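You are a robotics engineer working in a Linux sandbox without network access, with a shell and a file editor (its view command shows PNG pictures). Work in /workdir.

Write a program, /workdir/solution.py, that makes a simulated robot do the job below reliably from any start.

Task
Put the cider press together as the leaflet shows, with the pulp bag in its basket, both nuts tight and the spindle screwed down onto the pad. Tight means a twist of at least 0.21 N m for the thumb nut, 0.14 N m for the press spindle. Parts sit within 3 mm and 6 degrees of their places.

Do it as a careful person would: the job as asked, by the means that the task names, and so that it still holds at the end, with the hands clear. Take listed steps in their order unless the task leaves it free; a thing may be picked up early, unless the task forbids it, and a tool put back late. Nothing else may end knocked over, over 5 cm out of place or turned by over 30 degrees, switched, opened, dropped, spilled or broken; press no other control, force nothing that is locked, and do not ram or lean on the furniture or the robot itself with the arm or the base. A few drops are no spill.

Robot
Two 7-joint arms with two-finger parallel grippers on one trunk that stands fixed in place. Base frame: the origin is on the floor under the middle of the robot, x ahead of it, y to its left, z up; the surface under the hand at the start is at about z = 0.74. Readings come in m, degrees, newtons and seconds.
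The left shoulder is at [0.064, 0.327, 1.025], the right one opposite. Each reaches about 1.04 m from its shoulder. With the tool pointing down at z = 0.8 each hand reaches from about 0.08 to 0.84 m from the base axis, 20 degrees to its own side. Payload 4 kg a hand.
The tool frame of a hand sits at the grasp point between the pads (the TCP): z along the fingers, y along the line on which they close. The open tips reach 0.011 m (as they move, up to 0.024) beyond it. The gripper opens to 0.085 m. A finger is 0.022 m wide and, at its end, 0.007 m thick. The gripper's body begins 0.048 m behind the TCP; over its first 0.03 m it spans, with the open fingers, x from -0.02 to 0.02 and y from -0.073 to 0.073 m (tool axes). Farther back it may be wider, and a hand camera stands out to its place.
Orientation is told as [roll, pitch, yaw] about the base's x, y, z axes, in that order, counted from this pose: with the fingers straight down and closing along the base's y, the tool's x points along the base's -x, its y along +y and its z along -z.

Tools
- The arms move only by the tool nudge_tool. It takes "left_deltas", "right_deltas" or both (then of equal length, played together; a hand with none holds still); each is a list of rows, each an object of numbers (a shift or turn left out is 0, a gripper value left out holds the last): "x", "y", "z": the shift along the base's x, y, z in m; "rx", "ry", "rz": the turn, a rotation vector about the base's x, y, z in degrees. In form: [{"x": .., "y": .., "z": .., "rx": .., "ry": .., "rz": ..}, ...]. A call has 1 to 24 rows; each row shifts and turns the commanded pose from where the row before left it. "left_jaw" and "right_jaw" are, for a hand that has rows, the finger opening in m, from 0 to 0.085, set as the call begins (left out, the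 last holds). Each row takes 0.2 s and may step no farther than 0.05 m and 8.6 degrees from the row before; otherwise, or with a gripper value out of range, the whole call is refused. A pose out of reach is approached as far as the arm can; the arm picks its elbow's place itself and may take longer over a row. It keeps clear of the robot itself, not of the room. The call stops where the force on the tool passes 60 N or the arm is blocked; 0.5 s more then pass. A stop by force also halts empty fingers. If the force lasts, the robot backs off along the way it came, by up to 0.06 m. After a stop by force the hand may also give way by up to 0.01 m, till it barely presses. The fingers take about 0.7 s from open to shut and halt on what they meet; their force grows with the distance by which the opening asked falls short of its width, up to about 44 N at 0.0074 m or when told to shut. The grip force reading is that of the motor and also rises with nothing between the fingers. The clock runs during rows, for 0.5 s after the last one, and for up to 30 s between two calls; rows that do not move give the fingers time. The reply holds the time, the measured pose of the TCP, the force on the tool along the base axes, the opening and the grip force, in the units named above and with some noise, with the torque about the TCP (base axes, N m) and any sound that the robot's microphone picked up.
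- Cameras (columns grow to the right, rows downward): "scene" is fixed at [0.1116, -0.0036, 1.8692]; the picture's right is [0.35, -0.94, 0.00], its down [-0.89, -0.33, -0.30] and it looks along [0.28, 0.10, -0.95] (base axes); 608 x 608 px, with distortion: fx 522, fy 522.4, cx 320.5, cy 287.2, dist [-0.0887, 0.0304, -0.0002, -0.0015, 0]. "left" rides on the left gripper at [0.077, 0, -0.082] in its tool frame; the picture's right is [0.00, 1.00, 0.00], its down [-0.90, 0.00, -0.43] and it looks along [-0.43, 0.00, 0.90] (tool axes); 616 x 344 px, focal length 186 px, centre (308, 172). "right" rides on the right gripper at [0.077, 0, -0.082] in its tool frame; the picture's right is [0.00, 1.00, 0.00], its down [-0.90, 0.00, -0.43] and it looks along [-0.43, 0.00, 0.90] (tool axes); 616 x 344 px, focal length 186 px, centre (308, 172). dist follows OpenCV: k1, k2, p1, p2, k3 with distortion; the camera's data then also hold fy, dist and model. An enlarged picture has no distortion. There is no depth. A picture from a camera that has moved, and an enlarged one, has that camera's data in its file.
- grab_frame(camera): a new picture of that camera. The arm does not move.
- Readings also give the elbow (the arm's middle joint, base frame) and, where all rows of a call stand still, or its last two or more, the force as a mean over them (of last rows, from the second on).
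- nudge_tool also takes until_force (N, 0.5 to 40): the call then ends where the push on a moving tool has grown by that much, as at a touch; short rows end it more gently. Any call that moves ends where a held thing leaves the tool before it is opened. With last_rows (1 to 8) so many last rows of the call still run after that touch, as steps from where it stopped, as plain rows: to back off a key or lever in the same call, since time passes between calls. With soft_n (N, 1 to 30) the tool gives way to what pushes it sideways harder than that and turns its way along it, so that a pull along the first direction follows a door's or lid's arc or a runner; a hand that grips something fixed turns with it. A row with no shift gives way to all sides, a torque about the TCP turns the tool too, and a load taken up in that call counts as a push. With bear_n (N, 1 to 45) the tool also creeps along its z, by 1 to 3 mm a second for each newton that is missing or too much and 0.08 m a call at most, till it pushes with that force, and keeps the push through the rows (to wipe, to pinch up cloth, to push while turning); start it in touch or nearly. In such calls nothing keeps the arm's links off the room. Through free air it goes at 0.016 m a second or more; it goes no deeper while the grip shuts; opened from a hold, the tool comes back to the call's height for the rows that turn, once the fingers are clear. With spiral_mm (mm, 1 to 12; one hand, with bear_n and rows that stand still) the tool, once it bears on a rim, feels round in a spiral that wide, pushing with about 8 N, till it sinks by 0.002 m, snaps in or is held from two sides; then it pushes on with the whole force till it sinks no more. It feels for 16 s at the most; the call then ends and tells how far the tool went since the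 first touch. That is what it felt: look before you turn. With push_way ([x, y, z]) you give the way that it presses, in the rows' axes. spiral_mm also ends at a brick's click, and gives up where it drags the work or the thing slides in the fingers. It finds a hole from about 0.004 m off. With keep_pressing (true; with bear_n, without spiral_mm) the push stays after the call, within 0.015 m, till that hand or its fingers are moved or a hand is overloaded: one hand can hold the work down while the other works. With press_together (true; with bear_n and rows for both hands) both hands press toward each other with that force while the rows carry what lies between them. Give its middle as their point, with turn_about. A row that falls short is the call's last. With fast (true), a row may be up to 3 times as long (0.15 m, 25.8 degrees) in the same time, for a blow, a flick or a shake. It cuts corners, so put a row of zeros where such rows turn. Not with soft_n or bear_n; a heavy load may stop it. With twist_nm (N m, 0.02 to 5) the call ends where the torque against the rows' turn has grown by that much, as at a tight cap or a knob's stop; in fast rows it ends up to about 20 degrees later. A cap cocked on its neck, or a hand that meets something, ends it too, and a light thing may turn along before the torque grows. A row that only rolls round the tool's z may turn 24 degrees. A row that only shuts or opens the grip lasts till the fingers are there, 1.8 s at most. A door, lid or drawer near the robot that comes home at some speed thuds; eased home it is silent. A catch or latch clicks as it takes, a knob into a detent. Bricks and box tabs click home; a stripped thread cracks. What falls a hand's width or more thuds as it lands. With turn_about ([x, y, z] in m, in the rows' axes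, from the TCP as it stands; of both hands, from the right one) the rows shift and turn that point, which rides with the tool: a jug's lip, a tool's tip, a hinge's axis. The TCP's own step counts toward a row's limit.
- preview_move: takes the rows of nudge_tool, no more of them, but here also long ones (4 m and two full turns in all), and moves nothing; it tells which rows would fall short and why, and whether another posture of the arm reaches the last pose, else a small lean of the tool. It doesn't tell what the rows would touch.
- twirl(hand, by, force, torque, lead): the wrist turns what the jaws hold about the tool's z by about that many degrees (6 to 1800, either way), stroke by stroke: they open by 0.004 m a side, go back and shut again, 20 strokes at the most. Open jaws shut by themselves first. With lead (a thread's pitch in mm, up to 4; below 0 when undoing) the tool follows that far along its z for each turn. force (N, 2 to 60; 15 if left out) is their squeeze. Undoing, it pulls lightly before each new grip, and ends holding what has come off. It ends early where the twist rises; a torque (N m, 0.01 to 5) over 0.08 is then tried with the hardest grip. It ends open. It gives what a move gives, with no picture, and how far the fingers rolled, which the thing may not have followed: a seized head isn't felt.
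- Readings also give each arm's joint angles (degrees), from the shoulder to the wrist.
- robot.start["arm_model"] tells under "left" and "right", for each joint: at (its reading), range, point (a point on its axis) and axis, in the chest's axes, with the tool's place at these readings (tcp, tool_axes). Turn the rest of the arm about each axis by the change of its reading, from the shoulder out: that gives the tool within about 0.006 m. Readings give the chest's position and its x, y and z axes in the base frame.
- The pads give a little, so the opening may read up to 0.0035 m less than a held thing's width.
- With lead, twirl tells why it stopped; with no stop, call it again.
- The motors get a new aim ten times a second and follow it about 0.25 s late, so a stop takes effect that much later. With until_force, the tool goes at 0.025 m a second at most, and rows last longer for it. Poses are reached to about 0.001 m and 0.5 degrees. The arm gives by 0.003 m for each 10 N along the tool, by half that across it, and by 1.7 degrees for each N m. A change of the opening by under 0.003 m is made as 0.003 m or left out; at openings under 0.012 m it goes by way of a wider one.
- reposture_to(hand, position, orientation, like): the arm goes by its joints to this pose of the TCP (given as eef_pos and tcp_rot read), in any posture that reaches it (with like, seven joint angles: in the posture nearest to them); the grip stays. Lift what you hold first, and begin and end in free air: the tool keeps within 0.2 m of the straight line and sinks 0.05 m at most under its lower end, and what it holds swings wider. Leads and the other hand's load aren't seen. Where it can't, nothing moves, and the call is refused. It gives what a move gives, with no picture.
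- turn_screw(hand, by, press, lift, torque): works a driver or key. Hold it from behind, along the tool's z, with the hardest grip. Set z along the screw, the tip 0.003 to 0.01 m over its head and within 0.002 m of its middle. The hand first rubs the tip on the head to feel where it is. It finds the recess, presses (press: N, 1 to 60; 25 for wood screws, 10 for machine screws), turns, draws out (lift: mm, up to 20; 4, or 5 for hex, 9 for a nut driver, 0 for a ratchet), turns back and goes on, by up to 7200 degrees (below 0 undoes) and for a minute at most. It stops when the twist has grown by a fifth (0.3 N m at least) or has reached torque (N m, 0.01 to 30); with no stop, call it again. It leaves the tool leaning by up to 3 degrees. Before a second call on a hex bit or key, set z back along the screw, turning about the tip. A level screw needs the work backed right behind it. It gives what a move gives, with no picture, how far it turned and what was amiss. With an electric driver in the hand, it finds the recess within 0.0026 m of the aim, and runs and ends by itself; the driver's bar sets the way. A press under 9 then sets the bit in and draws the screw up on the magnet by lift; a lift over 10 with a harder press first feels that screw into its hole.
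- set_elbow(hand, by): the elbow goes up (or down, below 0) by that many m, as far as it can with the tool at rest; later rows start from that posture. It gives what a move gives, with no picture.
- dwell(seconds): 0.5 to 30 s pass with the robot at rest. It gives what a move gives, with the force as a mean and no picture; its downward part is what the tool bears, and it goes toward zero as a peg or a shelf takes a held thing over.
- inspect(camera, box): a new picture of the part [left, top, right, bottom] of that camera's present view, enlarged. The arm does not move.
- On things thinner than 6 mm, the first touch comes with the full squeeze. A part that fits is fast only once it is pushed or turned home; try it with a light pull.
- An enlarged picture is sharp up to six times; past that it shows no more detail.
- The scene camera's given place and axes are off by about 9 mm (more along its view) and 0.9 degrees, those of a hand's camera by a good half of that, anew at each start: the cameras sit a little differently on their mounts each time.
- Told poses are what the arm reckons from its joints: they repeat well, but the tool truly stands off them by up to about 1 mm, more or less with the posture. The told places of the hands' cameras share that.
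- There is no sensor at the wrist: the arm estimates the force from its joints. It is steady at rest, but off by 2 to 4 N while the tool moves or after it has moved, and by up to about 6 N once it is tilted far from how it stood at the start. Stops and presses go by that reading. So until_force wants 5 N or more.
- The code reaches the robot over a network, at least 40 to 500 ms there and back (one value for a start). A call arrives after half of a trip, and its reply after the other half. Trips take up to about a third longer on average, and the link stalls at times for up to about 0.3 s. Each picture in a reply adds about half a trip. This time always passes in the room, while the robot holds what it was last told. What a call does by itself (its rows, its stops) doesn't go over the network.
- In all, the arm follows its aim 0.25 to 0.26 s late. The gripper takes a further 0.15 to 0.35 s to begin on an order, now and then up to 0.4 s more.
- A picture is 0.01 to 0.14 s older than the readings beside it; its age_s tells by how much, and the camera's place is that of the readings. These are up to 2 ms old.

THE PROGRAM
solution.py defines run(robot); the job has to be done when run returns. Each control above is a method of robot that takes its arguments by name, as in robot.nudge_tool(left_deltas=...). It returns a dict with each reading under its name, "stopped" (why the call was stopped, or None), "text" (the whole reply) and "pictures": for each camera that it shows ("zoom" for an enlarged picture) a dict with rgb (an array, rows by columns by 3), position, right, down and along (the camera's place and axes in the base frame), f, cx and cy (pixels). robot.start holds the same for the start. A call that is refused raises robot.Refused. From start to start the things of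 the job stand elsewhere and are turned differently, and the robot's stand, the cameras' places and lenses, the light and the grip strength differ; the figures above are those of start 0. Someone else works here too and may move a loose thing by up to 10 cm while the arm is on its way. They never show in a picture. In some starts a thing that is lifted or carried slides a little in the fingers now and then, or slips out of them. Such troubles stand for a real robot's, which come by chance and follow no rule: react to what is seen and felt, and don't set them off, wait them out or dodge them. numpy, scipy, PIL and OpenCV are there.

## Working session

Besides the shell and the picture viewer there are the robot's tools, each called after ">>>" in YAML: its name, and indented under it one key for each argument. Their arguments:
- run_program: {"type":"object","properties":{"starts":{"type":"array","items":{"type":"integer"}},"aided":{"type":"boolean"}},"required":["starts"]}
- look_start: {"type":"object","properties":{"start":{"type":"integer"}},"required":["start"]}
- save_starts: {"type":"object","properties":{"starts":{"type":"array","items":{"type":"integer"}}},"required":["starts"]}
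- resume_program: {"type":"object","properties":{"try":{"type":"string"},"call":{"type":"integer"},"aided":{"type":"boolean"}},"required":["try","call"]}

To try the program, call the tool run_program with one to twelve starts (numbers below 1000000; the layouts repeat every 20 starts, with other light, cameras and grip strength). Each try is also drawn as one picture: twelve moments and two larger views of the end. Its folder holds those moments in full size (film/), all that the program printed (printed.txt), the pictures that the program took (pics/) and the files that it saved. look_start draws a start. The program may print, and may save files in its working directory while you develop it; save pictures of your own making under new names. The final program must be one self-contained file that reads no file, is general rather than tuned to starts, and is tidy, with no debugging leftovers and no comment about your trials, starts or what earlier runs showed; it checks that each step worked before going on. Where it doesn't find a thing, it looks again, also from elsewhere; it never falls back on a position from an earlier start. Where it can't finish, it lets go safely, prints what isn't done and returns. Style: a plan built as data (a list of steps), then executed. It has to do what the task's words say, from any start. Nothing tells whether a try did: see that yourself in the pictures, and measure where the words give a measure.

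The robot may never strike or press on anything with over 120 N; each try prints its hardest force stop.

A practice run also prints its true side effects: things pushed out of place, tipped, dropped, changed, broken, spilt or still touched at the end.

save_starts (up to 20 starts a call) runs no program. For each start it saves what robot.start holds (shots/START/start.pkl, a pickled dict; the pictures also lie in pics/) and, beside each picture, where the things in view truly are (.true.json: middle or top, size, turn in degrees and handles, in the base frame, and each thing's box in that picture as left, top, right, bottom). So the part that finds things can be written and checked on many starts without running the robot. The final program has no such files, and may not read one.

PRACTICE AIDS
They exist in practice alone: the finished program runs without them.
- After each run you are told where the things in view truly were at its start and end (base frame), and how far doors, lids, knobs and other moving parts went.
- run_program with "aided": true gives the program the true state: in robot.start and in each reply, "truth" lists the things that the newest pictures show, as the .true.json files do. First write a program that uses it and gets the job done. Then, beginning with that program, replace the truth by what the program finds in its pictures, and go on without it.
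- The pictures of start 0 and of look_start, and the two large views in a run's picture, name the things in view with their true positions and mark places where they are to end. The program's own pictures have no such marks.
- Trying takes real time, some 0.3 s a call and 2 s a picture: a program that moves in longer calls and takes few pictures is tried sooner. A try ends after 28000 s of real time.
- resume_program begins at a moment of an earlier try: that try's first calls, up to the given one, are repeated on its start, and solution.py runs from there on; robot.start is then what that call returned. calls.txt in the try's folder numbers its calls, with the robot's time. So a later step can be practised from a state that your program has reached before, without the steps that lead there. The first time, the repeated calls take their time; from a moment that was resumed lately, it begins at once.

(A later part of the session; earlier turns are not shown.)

>>> run_program:
  starts: [137,138,139,140,141,142,143,144,145,146,147,148]

```text
start 137: the program ran to its end; ended at 1836 s after 725 calls; force stops 0; side effects: none; picture: runs/044_start137/film.png
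truly, at the start (base frame, m): press base middle [0.552, -0.007, 0.831], turned -96.0 degrees; pocket ring middle [0.415, 0.287, 0.752], turned -71.0 degrees; stave middle [0.547, 0.404, 0.792], turned -88.0 degrees; stave middle [0.55, 0.338, 0.792], turned -88.0 degrees; stave middle [0.552, 0.272, 0.792], turned -88.0 degrees; stave middle [0.554, 0.206, 0.792], turned -88.0 degrees; stave middle [0.592, 0.406, 0.792], turned -88.0 degrees; stave middle [0.595, 0.34, 0.792], turned -88.0 degrees; stave middle [0.597, 0.274, 0.792], turned -88.0 degrees; stave middle [0.599, 0.208, 0.792], turned -88.0 degrees; top hoop middle [0.413, -0.253, 0.75], turned -1.0 degrees; pulp bag middle [0.355, 0.447, 0.784], turned 102.0 degrees; pressing plate middle [0.387, -0.421, 0.755], turned 146.0 degrees; pressure pad middle [0.54, -0.488, 0.748], turned -5.0 degrees; cross beam middle [0.619, -0.322, 0.748], turned -88.0 degrees; thumb nut middle [0.764, -0.34, 0.747], turned -152.0 degrees
truly, at the end (base frame, m): press base middle [0.552, -0.007, 0.831], turned -96.0 degrees; pocket ring middle [0.564, -0.009, 0.788], turned -50.0 degrees; stave middle [0.615, 0.007, 0.826], turned -73.0 degrees; stave middle [0.538, -0.056, 0.826], turned -27.0 degrees; stave middle [0.517, 0.016, 0.826], turned -118.0 degrees; stave middle [0.548, 0.042, 0.826], turned -163.0 degrees; stave middle [0.611, -0.034, 0.826], turned -118.0 degrees; stave middle [0.579, -0.06, 0.826], turned 17.0 degrees; stave middle [0.512, -0.025, 0.826], turned -73.0 degrees; stave middle [0.589, 0.038, 0.826], turned 152.0 degrees; top hoop middle [0.564, -0.011, 0.864], turned -5.0 degrees; pulp bag middle [0.563, -0.008, 0.826], turned 36.0 degrees; pressing plate middle [0.564, -0.008, 0.863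], turned -171.0 degrees; pressure pad middle [0.564, -0.008, 0.88], turned 50.0 degrees; cross beam middle [0.564, -0.008, 0.904], turned -96.0 degrees; thumb nut middle [0.552, -0.126, 0.919], turned -107.0 degrees
set the top hoop on the staves: the top hoop is not where it should be
The press is put together.

start 138: the program ran to its end; ended at 1332 s after 629 calls; force stops 0; side effects: none; picture: runs/044_start138/film.png
truly, at the start (base frame, m): press base middle [0.414, 0.1, 0.831], turned -90.0 degrees; pocket ring middle [0.28, 0.376, 0.752], turned 12.0 degrees; stave middle [0.42, 0.543, 0.792], turned -95.0 degrees; stave middle [0.415, 0.477, 0.792], turned -95.0 degrees; stave middle [0.41, 0.412, 0.792], turned -95.0 degrees; stave middle [0.404, 0.346, 0.792], turned -95.0 degrees; stave middle [0.465, 0.54, 0.792], turned -95.0 degrees; stave middle [0.46, 0.474, 0.792], turned -95.0 degrees; stave middle [0.455, 0.408, 0.792], turned -95.0 degrees; stave middle [0.449, 0.342, 0.792], turned -95.0 degrees; top hoop middle [0.324, -0.149, 0.75], turned -101.0 degrees; pulp bag middle [0.291, 0.536, 0.784], turned -123.0 degrees; pressing plate middle [0.335, -0.354, 0.755], turned 177.0 degrees; pressure pad middle [0.468, -0.159, 0.748], turned 18.0 degrees; cross beam middle [0.554, -0.124, 0.748], turned -89.0 degrees; thumb nut middle [0.574, 0.076, 0.747], turned 102.0 degrees
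truly, at the end (base frame, m): press base middle [0.413, 0.1, 0.831], turned -90.0 degrees; pocket ring middle [0.425, 0.1, 0.788], turned -1.0 degrees; stave middle [0.475, 0.079, 0.826], turned -113.0 degrees; stave middle [0.375, 0.08, 0.826], turned 112.0 degrees; stave middle [0.406, 0.15, 0.826], turned 22.0 degrees; stave middle [0.446, 0.15, 0.826], turned -23.0 degrees; stave middle [0.446, 0.051, 0.826], turned 22.0 degrees; stave middle [0.404, 0.051, 0.826], turned -22.0 degrees; stave middle [0.376, 0.121, 0.826], turned -113.0 degrees; stave middle [0.475, 0.12, 0.826], turned -68.0 degrees; top hoop middle [0.425, 0.101, 0.864], turned -91.0 degrees; pulp bag middle [0.425, 0.101, 0.826], turned 162.0 degrees; pressing plate middle [0.425, 0.101, 0.863], turned -122.0 degrees; pressure pad middle [0.425, 0.1, 0.88], turned 49.0 degrees; cross beam middle [0.425, 0.101, 0.904], turned -90.0 degrees; thumb nut middle [0.425, 0.218, 0.919], turned -103.0 degrees
The press is put together.

start 139: the program ran to its end; ended at 1457 s after 623 calls; force stops 0; side effects: none; picture: runs/044_start139/film.png
truly, at the start (base frame, m): press base middle [0.41, -0.033, 0.831], turned -7.0 degrees; pocket ring middle [0.349, 0.28, 0.752], turned -87.0 degrees; stave middle [0.474, 0.441, 0.792], turned -88.0 degrees; stave middle [0.476, 0.375, 0.792], turned -88.0 degrees; stave middle [0.478, 0.309, 0.792], turned -88.0 degrees; stave middle [0.48, 0.243, 0.792], turned -88.0 degrees; stave middle [0.519, 0.443, 0.792], turned -88.0 degrees; stave middle [0.521, 0.377, 0.792], turned -88.0 degrees; stave middle [0.523, 0.311, 0.792], turned -88.0 degrees; stave middle [0.525, 0.245, 0.792], turned -88.0 degrees; top hoop middle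 [0.327, -0.317, 0.75], turned 73.0 degrees; pulp bag middle [0.335, 0.433, 0.784], turned -126.0 degrees; pressing plate middle [0.39, -0.528, 0.755], turned -152.0 degrees; pressure pad middle [0.463, -0.268, 0.748], turned -114.0 degrees; cross beam middle [0.613, -0.214, 0.748], turned -94.0 degrees; thumb nut middle [0.581, 0.129, 0.747], turned 174.0 degrees
truly, at the end (base frame, m): press base middle [0.41, -0.034, 0.831], turned -7.0 degrees; pocket ring middle [0.412, -0.022, 0.788], turned -142.0 degrees; stave middle [0.386, -0.07, 0.826], turned -29.0 degrees; stave middle [0.365, 0.004, 0.826], turned -119.0 degrees; stave middle [0.439, 0.025, 0.826], turned -29.0 degrees; stave middle [0.459, -0.049, 0.826], turned -119.0 degrees; stave middle [0.427, -0.075, 0.826], turned 16.0 degrees; stave middle [0.36, -0.037, 0.826], turned -74.0 degrees; stave middle [0.397, 0.029, 0.826], turned 16.0 degrees; stave middle [0.464, -0.008, 0.826], turned -74.0 degrees; top hoop middle [0.411, -0.022, 0.864], turned 129.0 degrees; pulp bag middle [0.411, -0.022, 0.826], turned 167.0 degrees; pressing plate middle [0.411, -0.023, 0.863], turned -84.0 degrees; pressure pad middle [0.411, -0.024, 0.88], turned -76.0 degrees; cross beam middle [0.412, -0.022, 0.904], turned 173.0 degrees; thumb nut middle [0.528, -0.036, 0.919], turned -63.0 degrees
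The press is put together.

start 140: the program ran to its end; ended at 1406 s after 671 calls; force stops 0; side effects: none; picture: runs/044_start140/film.png
truly, at the start (base frame, m): press base middle [0.413, 0.1, 0.831], turned -90.0 degrees; pocket ring middle [0.286, 0.373, 0.752], turned -76.0 degrees; stave middle [0.481, 0.507, 0.792], turned -104.0 degrees; stave middle [0.465, 0.444, 0.792], turned -104.0 degrees; stave middle [0.449, 0.38, 0.792], turned -104.0 degrees; stave middle [0.432, 0.316, 0.792], turned -104.0 degrees; stave middle [0.525, 0.496, 0.792], turned -104.0 degrees; stave middle [0.509, 0.432, 0.792], turned -104.0 degrees; stave middle [0.492, 0.368, 0.792], turned -104.0 degrees; stave middle [0.476, 0.305, 0.792], turned -104.0 degrees; top hoop middle [0.364, -0.138, 0.75], turned -96.0 degrees; pulp bag middle [0.273, 0.518, 0.784], turned 0.0 degrees; pressing plate middle [0.43, -0.383, 0.755], turned 52.0 degrees; pressure pad middle [0.256, 0.187, 0.748], turned -144.0 degrees; cross beam middle [0.571, -0.203, 0.748], turned -84.0 degrees; thumb nut middle [0.297, -0.275, 0.747], turned -77.0 degrees
truly, at the end (base frame, m): press base middle [0.413, 0.1, 0.831], turned -90.0 degrees; pocket ring middle [0.425, 0.099, 0.788], turned -90.0 degrees; stave middle [0.475, 0.078, 0.826], turned 68.0 degrees; stave middle [0.375, 0.079, 0.826], turned 112.0 degrees; stave middle [0.405, 0.149, 0.826], turned 23.0 degrees; stave middle [0.445, 0.15, 0.826], turned 157.0 degrees; stave middle [0.446, 0.05, 0.826], turned -158.0 degrees; stave middle [0.405, 0.05, 0.826], turned 157.0 degrees; stave middle [0.375, 0.12, 0.826], turned -113.0 degrees; stave middle [0.475, 0.12, 0.826], turned 112.0 degrees;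 top hoop middle [0.425, 0.099, 0.864], turned -90.0 degrees; pulp bag middle [0.425, 0.102, 0.826], turned -74.0 degrees; pressing plate middle [0.425, 0.101, 0.863], turned 112.0 degrees; pressure pad middle [0.426, 0.101, 0.88], turned -144.0 degrees; cross beam middle [0.426, 0.101, 0.904], turned -90.0 degrees; thumb nut middle [0.425, -0.018, 0.919], turned 53.0 degrees
The press is put together.

start 141: the program ran to its end; ended at 1481 s after 652 calls; force stops 0; side effects: none; picture: runs/044_start141/film.png
truly, at the start (base frame, m): press base middle [0.401, 0.096, 0.831], turned -90.0 degrees; pocket ring middle [0.238, 0.376, 0.752], turned 77.0 degrees; stave middle [0.42, 0.524, 0.792], turned -96.0 degrees; stave middle [0.413, 0.459, 0.792], turned -96.0 degrees; stave middle [0.406, 0.393, 0.792], turned -96.0 degrees; stave middle [0.398, 0.328, 0.792], turned -96.0 degrees; stave middle [0.465, 0.519, 0.792], turned -96.0 degrees; stave middle [0.458, 0.454, 0.792], turned -96.0 degrees; stave middle [0.45, 0.388, 0.792], turned -96.0 degrees; stave middle [0.443, 0.323, 0.792], turned -96.0 degrees; top hoop middle [0.326, -0.152, 0.75], turned -107.0 degrees; pulp bag middle [0.277, 0.621, 0.784], turned 48.0 degrees; pressing plate middle [0.299, -0.322, 0.755], turned -28.0 degrees; pressure pad middle [0.582, 0.214, 0.748], turned 46.0 degrees; cross beam middle [0.509, -0.253, 0.748], turned -97.0 degrees; thumb nut middle [0.542, 0.093, 0.747], turned 148.0 degrees
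truly, at the end (base frame, m): press base middle [0.401, 0.096, 0.831], turned -90.0 degrees; pocket ring middle [0.413, 0.096, 0.788], turned 0.0 degrees; stave middle [0.434, 0.046, 0.826], turned -157.0 degrees; stave middle [0.363, 0.116, 0.826], turned 68.0 degrees; stave middle [0.392, 0.146, 0.826], turned 23.0 degrees; stave middle [0.463, 0.117, 0.826], turned 113.0 degrees; stave middle [0.393, 0.046, 0.826], turned 158.0 degrees; stave middle [0.364, 0.075, 0.826], turned -67.0 degrees; stave middle [0.434, 0.146, 0.826], turned -22.0 degrees; stave middle [0.463, 0.076, 0.826], turned 68.0 degrees; top hoop middle [0.413, 0.096, 0.864], turned -89.0 degrees; pulp bag middle [0.412, 0.097, 0.826], turned -45.0 degrees; pressing plate middle [0.412, 0.097, 0.863], turned 17.0 degrees; pressure pad middle [0.412, 0.097, 0.88], turned 17.0 degrees; cross beam middle [0.412, 0.096, 0.904], turned -89.0 degrees; thumb nut middle [0.412, 0.214, 0.919], turned -117.0 degrees
put the pulp bag in the basket: the pulp bag slipped out of the fingers
The press is put together.

start 142: the program ran to its end; ended at 1852 s after 749 calls; force stops 0; side effects: none; picture: runs/044_start142/film.png
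truly, at the start (base frame, m): press base middle [0.468, -0.018, 0.831], turned -10.0 degrees; pocket ring middle [0.372, 0.243, 0.752], turned -95.0 degrees; stave middle [0.579, 0.439, 0.792], turned -110.0 degrees; stave middle [0.557, 0.377, 0.792], turned -110.0 degrees; stave middle [0.534, 0.315, 0.792], turned -110.0 degrees; stave middle [0.512, 0.253, 0.792], turned -110.0 degrees; stave middle [0.621, 0.424, 0.792], turned -110.0 degrees; stave middle [0.599, 0.362, 0.792], turned -110.0 degrees; stave middle [0.577, 0.3, 0.792], turned -110.0 degrees; stave middle [0.554, 0.237, 0.792], turned -110.0 degrees; top hoop middle [0.412, -0.245, 0.75], turned -93.0 degrees; pulp bag middle [0.396, 0.433, 0.784], turned -26.0 degrees; pressing plate middle [0.363, -0.474, 0.755], turned -65.0 degrees; pressure pad middle [0.678, -0.006, 0.748], turned -82.0 degrees; cross beam middle [0.554, -0.415, 0.748], turned 101.0 degrees; thumb nut middle [0.773, -0.321, 0.747], turned 170.0 degrees
truly, at the end (base frame, m): press base middle [0.468, -0.018, 0.831], turned -10.0 degrees; pocket ring middle [0.47, -0.007, 0.788], turned -145.0 degrees; stave middle [0.481, -0.06, 0.826], turned 13.0 degrees; stave middle [0.417, -0.02, 0.826], turned -77.0 degrees; stave middle [0.457, 0.045, 0.826], turned 13.0 degrees; stave middle [0.499, 0.038, 0.826], turned -32.0 degrees; stave middle [0.515, -0.036, 0.826], turned -122.0 degrees; stave middle [0.441, -0.054, 0.826], turned -32.0 degrees; stave middle [0.424, 0.021, 0.826], turned -122.0 degrees; stave middle [0.522, 0.004, 0.826], turned -77.0 degrees; top hoop middle [0.47, -0.008, 0.864], turned -54.0 degrees; pulp bag middle [0.47, -0.007, 0.826], turned -80.0 degrees; pressing plate middle [0.47, -0.007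, 0.863], turned 1.0 degrees; pressure pad middle [0.47, -0.007, 0.88], turned -62.0 degrees; cross beam middle [0.47, -0.007, 0.904], turned -9.0 degrees; thumb nut middle [0.586, -0.026, 0.919], turned -94.0 degrees
start the spindle on its thread: the spindle does not go into its place
The press is put together.

start 143: the program ran to its end; ended at 1929 s after 669 calls; force stops 0; side effects: none; picture: runs/044_start143/film.png
truly, at the start (base frame, m): press base middle [0.389, 0.108, 0.831], turned -171.0 degrees; pocket ring middle [0.295, 0.325, 0.752], turned -100.0 degrees; stave middle [0.474, 0.563, 0.792], turned -98.0 degrees; stave middle [0.465, 0.498, 0.792], turned -98.0 degrees; stave middle [0.456, 0.432, 0.792], turned -98.0 degrees; stave middle [0.447, 0.367, 0.792], turned -98.0 degrees; stave middle [0.519, 0.557, 0.792], turned -98.0 degrees; stave middle [0.51, 0.491, 0.792], turned -98.0 degrees; stave middle [0.501, 0.426, 0.792], turned -98.0 degrees; stave middle [0.492, 0.361, 0.792], turned -98.0 degrees; top hoop middle [0.338, -0.135, 0.75], turned -169.0 degrees; pulp bag middle [0.334, 0.502, 0.784], turned 76.0 degrees; pressing plate middle [0.404, -0.36, 0.755], turned 90.0 degrees; pressure pad middle [0.491, -0.1, 0.748], turned -90.0 degrees; cross beam middle [0.57, -0.188, 0.748], turned 82.0 degrees; thumb nut middle [0.624, 0.015, 0.747], turned 57.0 degrees
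truly, at the end (base frame, m): press base middle [0.389, 0.108, 0.831], turned -171.0 degrees; pocket ring middle [0.392, 0.097, 0.788], turned -126.0 degrees; stave middle [0.42, 0.051, 0.826], turned -149.0 degrees; stave middle [0.346, 0.07, 0.826], turned 121.0 degrees; stave middle [0.363, 0.144, 0.826], turned 31.0 degrees; stave middle [0.405, 0.15, 0.826], turned -14.0 degrees; stave middle [0.444, 0.085, 0.826], turned -104.0 degrees; stave middle [0.379, 0.045, 0.826], turned 166.0 degrees; stave middle [0.339, 0.11, 0.826], turned -104.0 degrees; stave middle [0.438, 0.125, 0.826], turned -59.0 degrees; top hoop middle [0.392, 0.097, 0.864], turned -171.0 degrees; pulp bag middle [0.391, 0.096, 0.826], turned 9.0 degrees; pressing plate middle [0.391, 0.097, 0.863], turned 158.0 degrees; pressure pad middle [0.39, 0.097, 0.88], turned -67.0 degrees; cross beam middle [0.391, 0.097, 0.904], turned 8.0 degrees; thumb nut middle [0.508, 0.115, 0.919], turned -167.0 degrees
The press is put together.

start 144: the program ran to its end; ended at 1519 s after 678 calls; force stops 0; side effects: none; picture: runs/044_start144/film.png
truly, at the start (base frame, m): press base middle [0.397, -0.035, 0.831], turned 179.0 degrees; pocket ring middle [0.341, 0.22, 0.752], turned -82.0 degrees; stave middle [0.475, 0.375, 0.792], turned -91.0 degrees; stave middle [0.474, 0.309, 0.792], turned -91.0 degrees; stave middle [0.474, 0.243, 0.792], turned -91.0 degrees; stave middle [0.473, 0.177, 0.792], turned -91.0 degrees; stave middle [0.52, 0.375, 0.792], turned -91.0 degrees; stave middle [0.519, 0.309, 0.792], turned -91.0 degrees; stave middle [0.519, 0.243, 0.792], turned -91.0 degrees; stave middle [0.518, 0.177, 0.792], turned -91.0 degrees; top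 hoop middle [0.388, -0.29, 0.75], turned 79.0 degrees; pulp bag middle [0.333, 0.401, 0.784], turned -51.0 degrees; pressing plate middle [0.338, -0.518, 0.755], turned -56.0 degrees; pressure pad middle [0.639, -0.162, 0.748], turned 69.0 degrees; cross beam middle [0.529, -0.312, 0.748], turned -81.0 degrees; thumb nut middle [0.62, -0.306, 0.747], turned -24.0 degrees
truly, at the end (base frame, m): press base middle [0.397, -0.035, 0.831], turned 179.0 degrees; pocket ring middle [0.396, -0.046, 0.788], turned -90.0 degrees; stave middle [0.416, -0.097, 0.826], turned -158.0 degrees; stave middle [0.346, -0.067, 0.826], turned -68.0 degrees; stave middle [0.375, 0.004, 0.826], turned -158.0 degrees; stave middle [0.446, -0.026, 0.826], turned -68.0 degrees; stave middle [0.446, -0.067, 0.826], turned -113.0 degrees; stave middle [0.375, -0.096, 0.826], turned -23.0 degrees; stave middle [0.346, -0.025, 0.826], turned -113.0 degrees; stave middle [0.417, 0.003, 0.826], turned -24.0 degrees; top hoop middle [0.396, -0.046, 0.864], turned 134.0 degrees; pulp bag middle [0.396, -0.046, 0.826], turned -113.0 degrees; pressing plate middle [0.397, -0.046, 0.863], turned 17.0 degrees; pressure pad middle [0.396, -0.046, 0.88], turned 82.0 degrees; cross beam middle [0.397, -0.046, 0.904], turned 179.0 degrees; thumb nut middle [0.514, -0.049, 0.919], turned 105.0 degrees
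The press is put together.

start 145: the program ran to its end; ended at 1722 s after 693 calls; force stops 0; side effects: none; picture: runs/044_start145/film.png
truly, at the start (base frame, m): press base middle [0.427, 0.003, 0.831], turned 177.0 degrees; pocket ring middle [0.299, 0.27, 0.752], turned 80.0 degrees; stave middle [0.433, 0.439, 0.792], turned -94.0 degrees; stave middle [0.429, 0.373, 0.792], turned -94.0 degrees; stave middle [0.424, 0.307, 0.792], turned -94.0 degrees; stave middle [0.42, 0.242, 0.792], turned -94.0 degrees; stave middle [0.478, 0.436, 0.792], turned -94.0 degrees; stave middle [0.474, 0.37, 0.792], turned -94.0 degrees; stave middle [0.469, 0.304, 0.792], turned -94.0 degrees; stave middle [0.465, 0.239, 0.792], turned -94.0 degrees; top hoop middle [0.327, -0.25, 0.75], turned -85.0 degrees; pulp bag middle [0.317, 0.452, 0.784], turned -118.0 degrees; pressing plate middle [0.388, -0.429, 0.755], turned -29.0 degrees; pressure pad middle [0.506, -0.228, 0.748], turned -180.0 degrees; cross beam middle [0.591, -0.306, 0.748], turned -176.0 degrees; thumb nut middle [0.632, -0.391, 0.747], turned -143.0 degrees
truly, at the end (base frame, m): press base middle [0.428, 0.003, 0.831], turned 178.0 degrees; pocket ring middle [0.428, -0.009, 0.788], turned 43.0 degrees; stave middle [0.477, -0.031, 0.826], turned -114.0 degrees; stave middle [0.377, -0.028, 0.826], turned -70.0 degrees; stave middle [0.409, 0.042, 0.826], turned 21.0 degrees; stave middle [0.45, 0.04, 0.826], turned -24.0 degrees; stave middle [0.447, -0.059, 0.826], turned 21.0 degrees; stave middle [0.406, -0.058, 0.826], turned -24.0 degrees; stave middle [0.379, 0.013, 0.826], turned -115.0 degrees; stave middle [0.479, 0.01, 0.826], turned -69.0 degrees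; top hoop middle [0.428, -0.008, 0.864], turned -47.0 degrees; pulp bag middle [0.428, -0.009, 0.826], turned -180.0 degrees; pressing plate middle [0.427, -0.008, 0.863], turned 28.0 degrees; pressure pad middle [0.427, -0.009, 0.88], turned -137.0 degrees; cross beam middle [0.427, -0.009, 0.904], turned 178.0 degrees; thumb nut middle [0.545, -0.014, 0.919], turned -12.0 degrees
lay the cross beam over the studs: the cross beam slipped out of the fingers
The press is put together.

start 146: the program ran to its end; ended at 1347 s after 623 calls; force stops 0; side effects: none; picture: runs/044_start146/film.png
truly, at the start (base frame, m): press base middle [0.489, -0.04, 0.831], turned -94.0 degrees; pocket ring middle [0.369, 0.233, 0.752], turned 116.0 degrees; stave middle [0.505, 0.36, 0.792], turned -86.0 degrees; stave middle [0.509, 0.294, 0.792], turned -86.0 degrees; stave middle [0.514, 0.228, 0.792], turned -86.0 degrees; stave middle [0.518, 0.162, 0.792], turned -86.0 degrees; stave middle [0.55, 0.363, 0.792], turned -86.0 degrees; stave middle [0.554, 0.297, 0.792], turned -86.0 degrees; stave middle [0.558, 0.231, 0.792], turned -86.0 degrees; stave middle [0.563, 0.165, 0.792], turned -86.0 degrees; top hoop middle [0.442, -0.285, 0.75], turned -91.0 degrees; pulp bag middle [0.304, 0.393, 0.784], turned 90.0 degrees; pressing plate middle [0.385, -0.503, 0.755], turned 169.0 degrees; pressure pad middle [0.29, -0.063, 0.748], turned -162.0 degrees; cross beam middle [0.565, -0.334, 0.748], turned -88.0 degrees; thumb nut middle [0.701, -0.368, 0.747], turned -29.0 degrees
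truly, at the end (base frame, m): press base middle [0.489, -0.04, 0.831], turned -94.0 degrees; pocket ring middle [0.501, -0.041, 0.788], turned 86.0 degrees; stave middle [0.518, -0.092, 0.826], turned 18.0 degrees; stave middle [0.45, -0.058, 0.826], turned -72.0 degrees; stave middle [0.484, 0.01, 0.826], turned 18.0 degrees; stave middle [0.552, -0.023, 0.826], turned 108.0 degrees; stave middle [0.549, -0.064, 0.826], turned -117.0 degrees; stave middle [0.477, -0.089, 0.826], turned -27.0 degrees; stave middle [0.453, -0.017, 0.826], turned -116.0 degrees; stave middle [0.525, 0.007, 0.826], turned -27.0 degrees; top hoop middle [0.5, -0.041, 0.864], turned -50.0 degrees; pulp bag middle [0.5, -0.041, 0.826], turned 41.0 degrees; pressing plate middle [0.501, -0.041, 0.863], turned -149.0 degrees; pressure pad middle [0.501, -0.041, 0.88], turned 179.0 degrees; cross beam middle [0.501, -0.04, 0.904], turned -94.0 degrees; thumb nut middle [0.492, -0.158, 0.919], turned 122.0 degrees
The press is put together.

start 147: the program ran to its end; ended at 1605 s after 691 calls; force stops 0; side effects: none; picture: runs/044_start147/film.png
truly, at the start (base frame, m): press base middle [0.471, -0.012, 0.831], turned 19.0 degrees; pocket ring middle [0.372, 0.247, 0.752], turned -122.0 degrees; stave middle [0.529, 0.424, 0.792], turned -92.0 degrees; stave middle [0.527, 0.358, 0.792], turned -92.0 degrees; stave middle [0.525, 0.292, 0.792], turned -92.0 degrees; stave middle [0.523, 0.226, 0.792], turned -92.0 degrees; stave middle [0.574, 0.423, 0.792], turned -92.0 degrees; stave middle [0.572, 0.357, 0.792], turned -92.0 degrees; stave middle [0.57, 0.291, 0.792], turned -92.0 degrees; stave middle [0.568, 0.225, 0.792], turned -92.0 degrees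; top hoop middle [0.359, -0.309, 0.75], turned 1.0 degrees; pulp bag middle [0.407, 0.46, 0.784], turned -45.0 degrees; pressing plate middle [0.321, -0.473, 0.755], turned 18.0 degrees; pressure pad middle [0.473, -0.345, 0.748], turned 175.0 degrees; cross beam middle [0.627, -0.332, 0.748], turned 44.0 degrees; thumb nut middle [0.44, -0.504, 0.747], turned -144.0 degrees
truly, at the end (base frame, m): press base middle [0.471, -0.012, 0.831], turned 19.0 degrees; pocket ring middle [0.468, -0.002, 0.788], turned -116.0 degrees; stave middle [0.503, -0.043, 0.826], turned -139.0 degrees; stave middle [0.427, -0.038, 0.826], turned -49.0 degrees; stave middle [0.432, 0.038, 0.826], turned -139.0 degrees; stave middle [0.508, 0.033, 0.826], turned -49.0 degrees; stave middle [0.521, -0.006, 0.826], turned -94.0 degrees; stave middle [0.464, -0.056, 0.826], turned -4.0 degrees; stave middle [0.414, 0.002, 0.826], turned -94.0 degrees; stave middle [0.472, 0.052, 0.826], turned -4.0 degrees; top hoop middle [0.468, -0.002, 0.864], turned 18.0 degrees; pulp bag middle [0.467, -0.001, 0.826], turned -116.0 degrees; pressing plate middle [0.468, -0.002, 0.863], turned 82.0 degrees; pressure pad middle [0.468, -0.002, 0.88], turned -128.0 degrees; cross beam middle [0.468, -0.002, 0.904], turned 19.0 degrees; thumb nut middle [0.356, -0.039, 0.919], turned 19.0 degrees
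set the pressure pad on the plate: the pressure pad slipped out of the fingers
The press is put together.

start 148: the program ran to its end; ended at 1569 s after 664 calls; force stops 0; side effects: none; picture: runs/044_start148/film.png
truly, at the start (base frame, m): press base middle [0.479, 0.064, 0.831], turned 15.0 degrees; pocket ring middle [0.428, 0.301, 0.752], turned 13.0 degrees; stave middle [0.619, 0.455, 0.792], turned -86.0 degrees; stave middle [0.624, 0.389, 0.792], turned -86.0 degrees; stave middle [0.628, 0.323, 0.792], turned -86.0 degrees; stave middle [0.633, 0.258, 0.792], turned -86.0 degrees; stave middle [0.664, 0.458, 0.792], turned -86.0 degrees; stave middle [0.669, 0.392, 0.792], turned -86.0 degrees; stave middle [0.673, 0.326, 0.792], turned -86.0 degrees; stave middle [0.678, 0.261, 0.792], turned -86.0 degrees; top hoop middle [0.463, -0.181, 0.75], turned -168.0 degrees; pulp bag middle [0.422, 0.469, 0.784], turned 135.0 degrees; pressing plate middle [0.441, -0.379, 0.755], turned -173.0 degrees; pressure pad middle [0.556, -0.405, 0.748], turned -140.0 degrees; cross beam middle [0.643, -0.22, 0.748], turned -85.0 degrees; thumb nut middle [0.68, 0.081, 0.747], turned -119.0 degrees
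truly, at the end (base frame, m): press base middle [0.479, 0.064, 0.831], turned 15.0 degrees; pocket ring middle [0.477, 0.075, 0.788], turned -30.0 degrees; stave middle [0.471, 0.021, 0.826], turned -7.0 degrees; stave middle [0.423, 0.081, 0.826], turned -97.0 degrees; stave middle [0.484, 0.129, 0.826], turned -7.0 degrees; stave middle [0.531, 0.068, 0.826], turned -97.0 degrees; stave middle [0.51, 0.033, 0.826], turned -142.0 degrees; stave middle [0.435, 0.042, 0.826], turned -52.0 degrees; stave middle [0.443, 0.117, 0.826], turned -142.0 degrees; stave middle [0.519, 0.108, 0.826], turned -52.0 degrees; top hoop middle [0.476, 0.076, 0.864], turned -120.0 degrees; pulp bag middle [0.476, 0.077, 0.826], turned 74.0 degrees; pressing plate middle [0.476, 0.075, 0.863], turned -114.0 degrees; pressure pad middle [0.476, 0.075, 0.88], turned -80.0 degrees; cross beam middle [0.476, 0.075, 0.904], turned -165.0 degrees; thumb nut middle [0.59, 0.106, 0.919], turned -4.0 degrees
The press is put together.
```

```bash
cd /workdir && cat tmp/ends.py && ./py tmp/ends.py '044_*' && ls runs/044_start137 runs/044_start137/film && head -5 runs/044_start137/calls.txt && tail -25 runs/044_start137/calls.txt | cut -c1-260
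```

```text
"""crop of the end views of several tries"""
import sys,glob,cv2,numpy as np
ims=[]
for d in sorted(glob.glob('runs/'+sys.argv[1])):
    im=cv2.imread(d+'/film.png'); a=im[400:600,1020:1220]
    a=cv2.resize(a[50:150,50:150],None,fx=3,fy=3,interpolation=cv2.INTER_CUBIC); cv2.putText(a,d[-3:],(5,25),0,0.8,(0,0,255),2); ims.append(a)
while len(ims)%4: ims.append(ims[0]*0)
cv2.imwrite('tmp/o.png',np.vstack([np.hstack(ims[k:k+4]) for k in range(0,len(ims),4)]))
runs/044_start137:
calls.txt
film
film.png
pics
printed.txt
solution.py

runs/044_start137/film:
00_0s.png
01_51s.png
02_125s.png
03_198s.png
04_280s.png
05_393s.png
06_542s.png
07_749s.png
08_1050s.png
09_1343s.png
10_1599s.png
11_1836s.png
1 3.3 s nudge_tool
2 5.3 s reposture_to
3 8.6 s nudge_tool
4 10.5 s nudge_tool
5 10.9 s inspect
701 1765.0 s nudge_tool
702 1766.2 s nudge_tool
703 1767.2 s nudge_tool
704 1768.3 s nudge_tool
705 1769.4 s nudge_tool
706 1800.3 s twirl
707 1801.7 s nudge_tool
708 1803.0 s nudge_tool
709 1806.1 s nudge_tool
710 1808.8 s nudge_tool
711 1809.8 s nudge_tool
712 1811.9 s nudge_tool
713 1813.6 s nudge_tool
714 1814.6 s nudge_tool
715 1815.9 s nudge_tool
716 1817.8 s nudge_tool
717 1822.9 s nudge_tool
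718 1824.2 s nudge_tool
719 1825.3 s nudge_tool
720 1826.3 s nudge_tool
721 1827.6 s nudge_tool
722 1828.9 s nudge_tool
723 1833.2 s nudge_tool
724 1835.2 s reposture_to
725 1836.3 s nudge_tool
```

View /workdir/tmp/o.png

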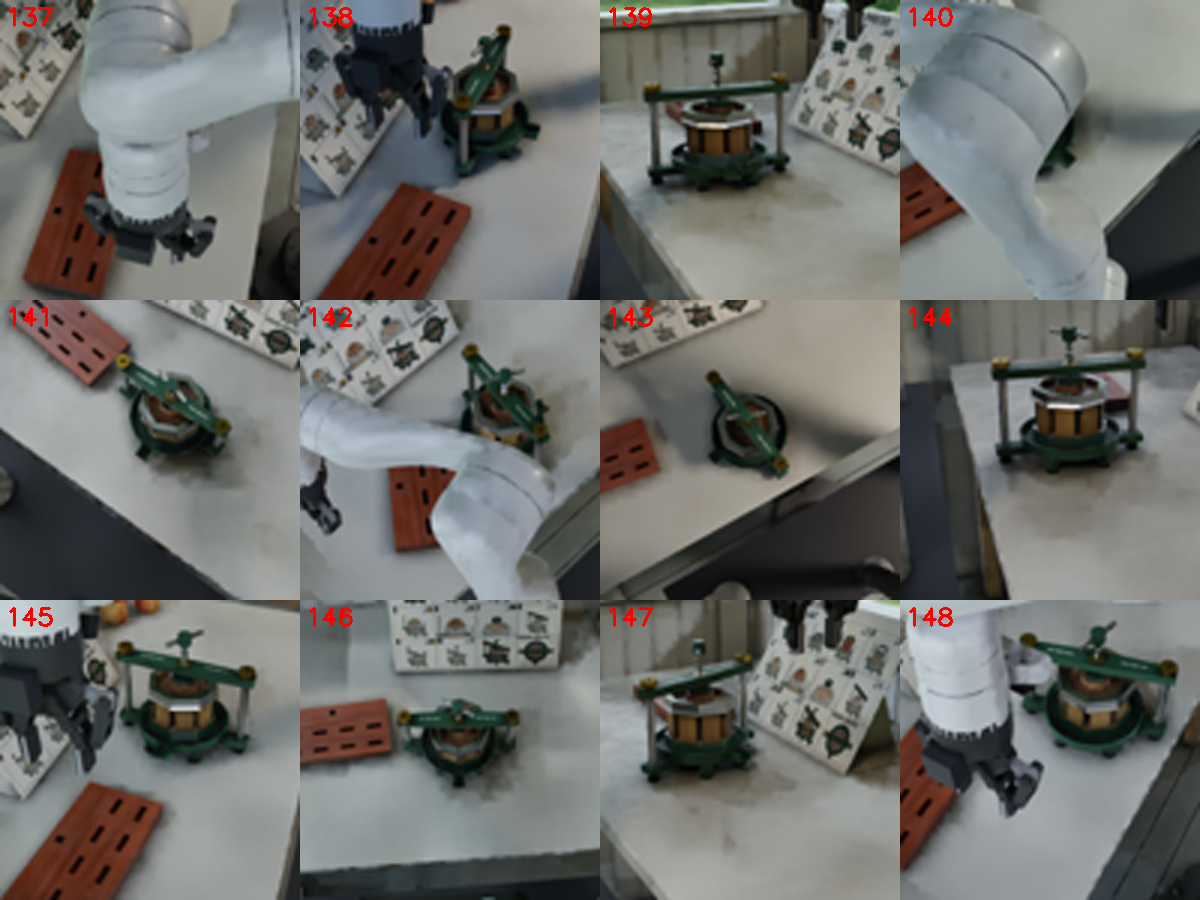

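View /workdir/runs/044_start137/film.png

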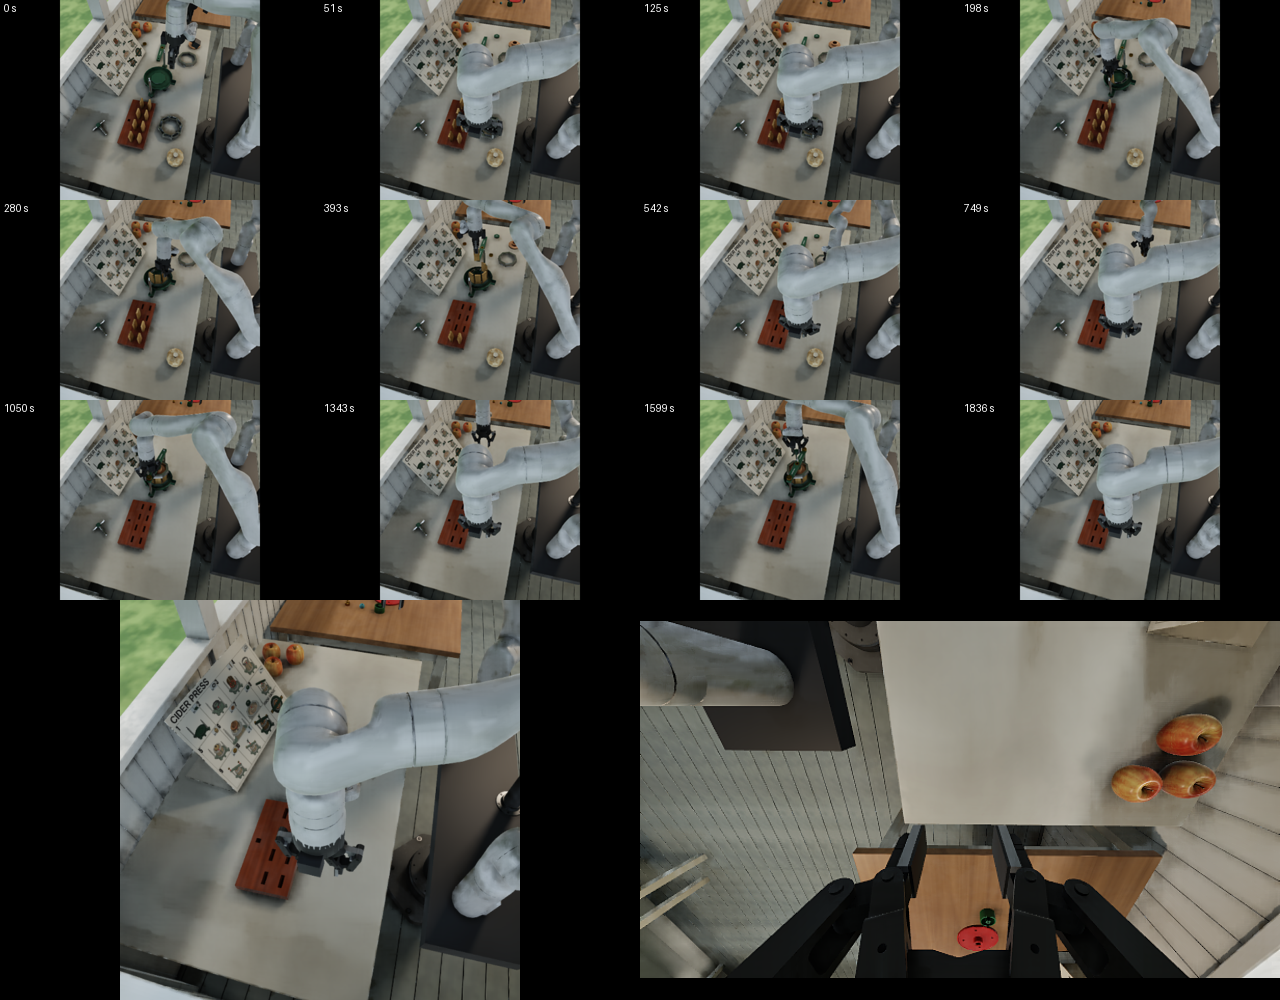

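View /workdir/runs/044_start140/film.png

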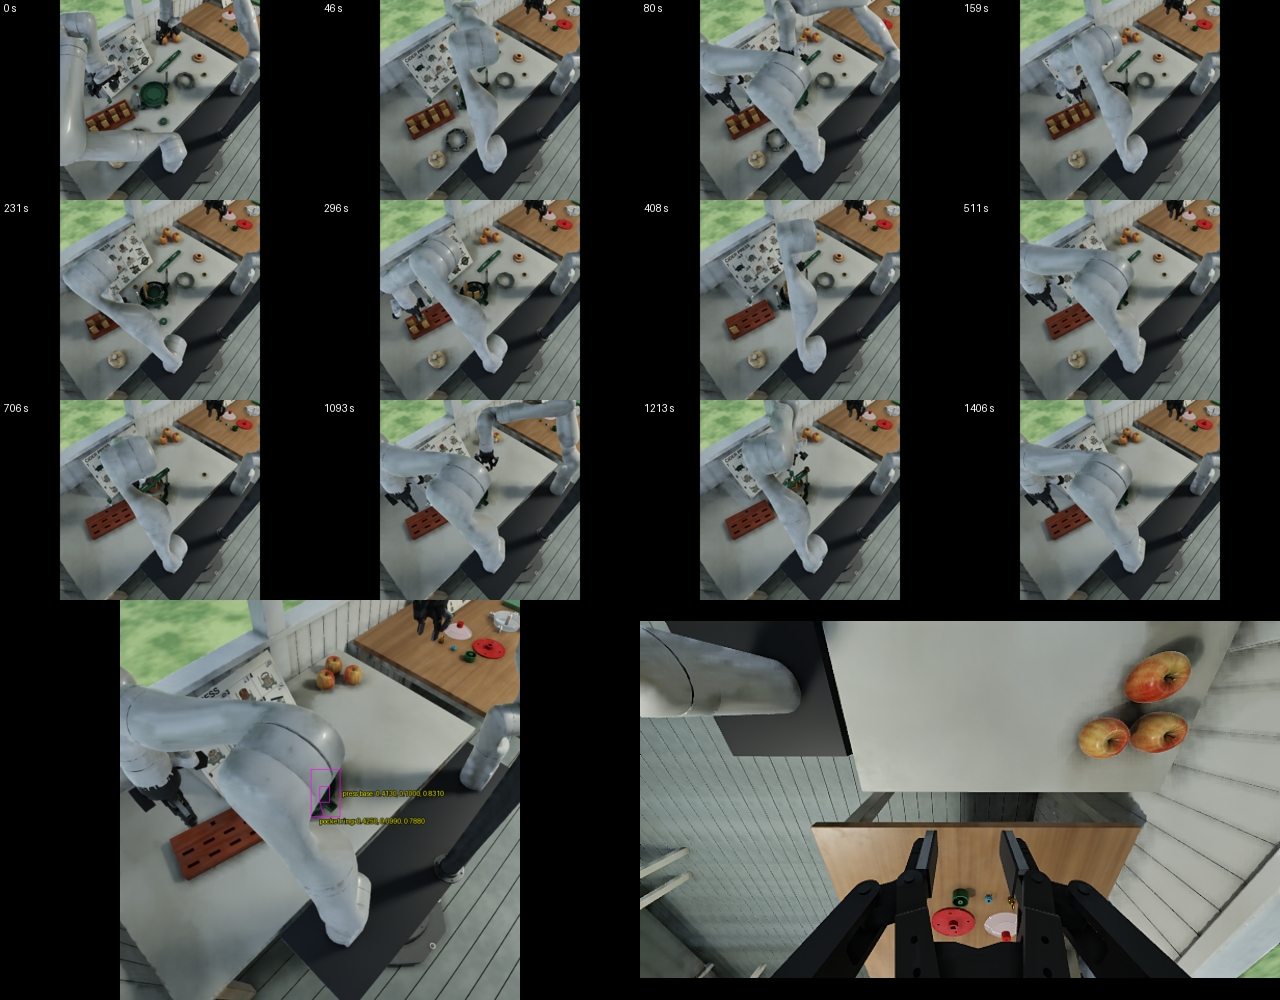

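```bash
cd /workdir && sed -n 80,200p dbg.py; for d in runs/044_*; do echo $d $(tail -1 $d/calls.txt); done; ls runs/044_start137/pics | tail -5; cat py
```

```text
        if STATE.get('verbose') and kind is not RACK and (rest is not kind.rests[0] or floor > TABLE or kind.upsets): log('   guess', kind.name, kind.rests.index(rest), round(g[0], 2), g[1][:3, 3].round(3))
        yield g
KINDS = {k.name: k for k in list(globals().values()) if isinstance(k, Kind)}
TARGETS = [s.details[0] if s.details else None for s in PLAN]
def snapshot(job, k):
    T = job.scene.things
    return dict(k=k, n=STATE['n'], fence=job.scene.fence, outline=job.outline, start=STATE['start'],
                things=[(t.kind.name, t.pose, T.index(t.on) if t.on else None, TARGETS.index(t.place) if t.place else None, job.arms.index(t.arm) if t.arm else None) for t in T],
                arms=[dict(mount=a.mount.copy(), offset=a.offset, aim=a.aim) for a in job.arms])
RESUME = None; SNAPS = {}; LAST = 99; SKIP = False
_init = Job.__init__
def _new_init(job, spy):
    snap = STATE['snap'] = RESUME and pickle.loads(zlib.decompress(base64.b64decode(RESUME)))
    now = spy.start
    if snap: spy.start = snap['start']
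    STATE['start'] = {k: v for k, v in spy.start.items() if k not in ('pictures', 'truth', 'text')}
    STATE['start']['pictures'] = {h: {**spy.start['pictures'][h], 'rgb': np.zeros((9, 9, 3), np.uint8)} for h in ('left', 'right')}
    _init(job, spy); STATE['job'] = job
    if snap:
        STATE['n'] = snap['n']; job.scene.fence = snap['fence']; job.outline = snap['outline']
        job.scene.things = [Thing(KINDS[t[0]], t[1]) for t in snap['things']]
        for t, d in zip(job.scene.things, snap['things']):
            t.on = None if d[2] is None else job.scene.things[d[2]]
            t.place = None if d[3] is None else TARGETS[d[3]]; t.arm = None if d[4] is None else job.arms[d[4]]; t.disturbed = bool(t.arm)
        job.scene.surveyed = True
        for a, d in zip(job.arms, snap['arms']):
            a.mount[:] = d['mount']; a.offset = d['offset']; a.aim = d['aim']
        r = now if 'left_eef_pos' in now else spy.dwell(seconds=0.5)
        for a in job.arms:
            a.note(r)
            if snap.get('sync'): a.aim = a.pose
Job.__init__ = _new_init
_perform = Job.perform
def _new_perform(job, step):
    k = [s is step for s in PLAN].index(True)
    if STATE['snap'] and k < STATE['snap']['k'] or k > LAST: return
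    if k: SNAPS[k] = snapshot(job, k); STATE['verbose'] = True
    if k == LAST: return extra(job)
    if SKIP and step.action is Job.tighten: return
    log('STEP', k, step.text, 'after call', STATE['n'], 'cpu', round(_time.process_time()))
    try: _perform(job, step)
    except Exception:
        log(traceback.format_exc()); raise
Job.perform = _new_perform
_run = run
def run(robot):
    try: _run(Spy(robot))
    except Exception:
        log(traceback.format_exc()); _print(traceback.format_exc()[-600:])
    pickle.dump(dict(pics=PICS, snaps=SNAPS), open('log.pkl', 'wb'))
def extra(job): pass
runs/044_start137 725 1836.3 s nudge_tool
runs/044_start138 629 1332.0 s nudge_tool
runs/044_start139 623 1457.2 s nudge_tool
runs/044_start140 671 1405.7 s nudge_tool
runs/044_start141 652 1481.2 s nudge_tool
runs/044_start142 749 1852.0 s nudge_tool
runs/044_start143 669 1928.3 s nudge_tool
runs/044_start144 678 1519.4 s nudge_tool
runs/044_start145 693 1722.2 s nudge_tool
runs/044_start146 623 1346.6 s nudge_tool
runs/044_start147 691 1604.9 s nudge_tool
runs/044_start148 664 1569.0 s nudge_tool
717_zoom.png
718_zoom.json
718_zoom.png
719_zoom.json
719_zoom.png
#!/bin/bash
PYTHONPATH=/workdir:/workdir/tmp:$PYTHONPATH exec python3 "$@"
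```

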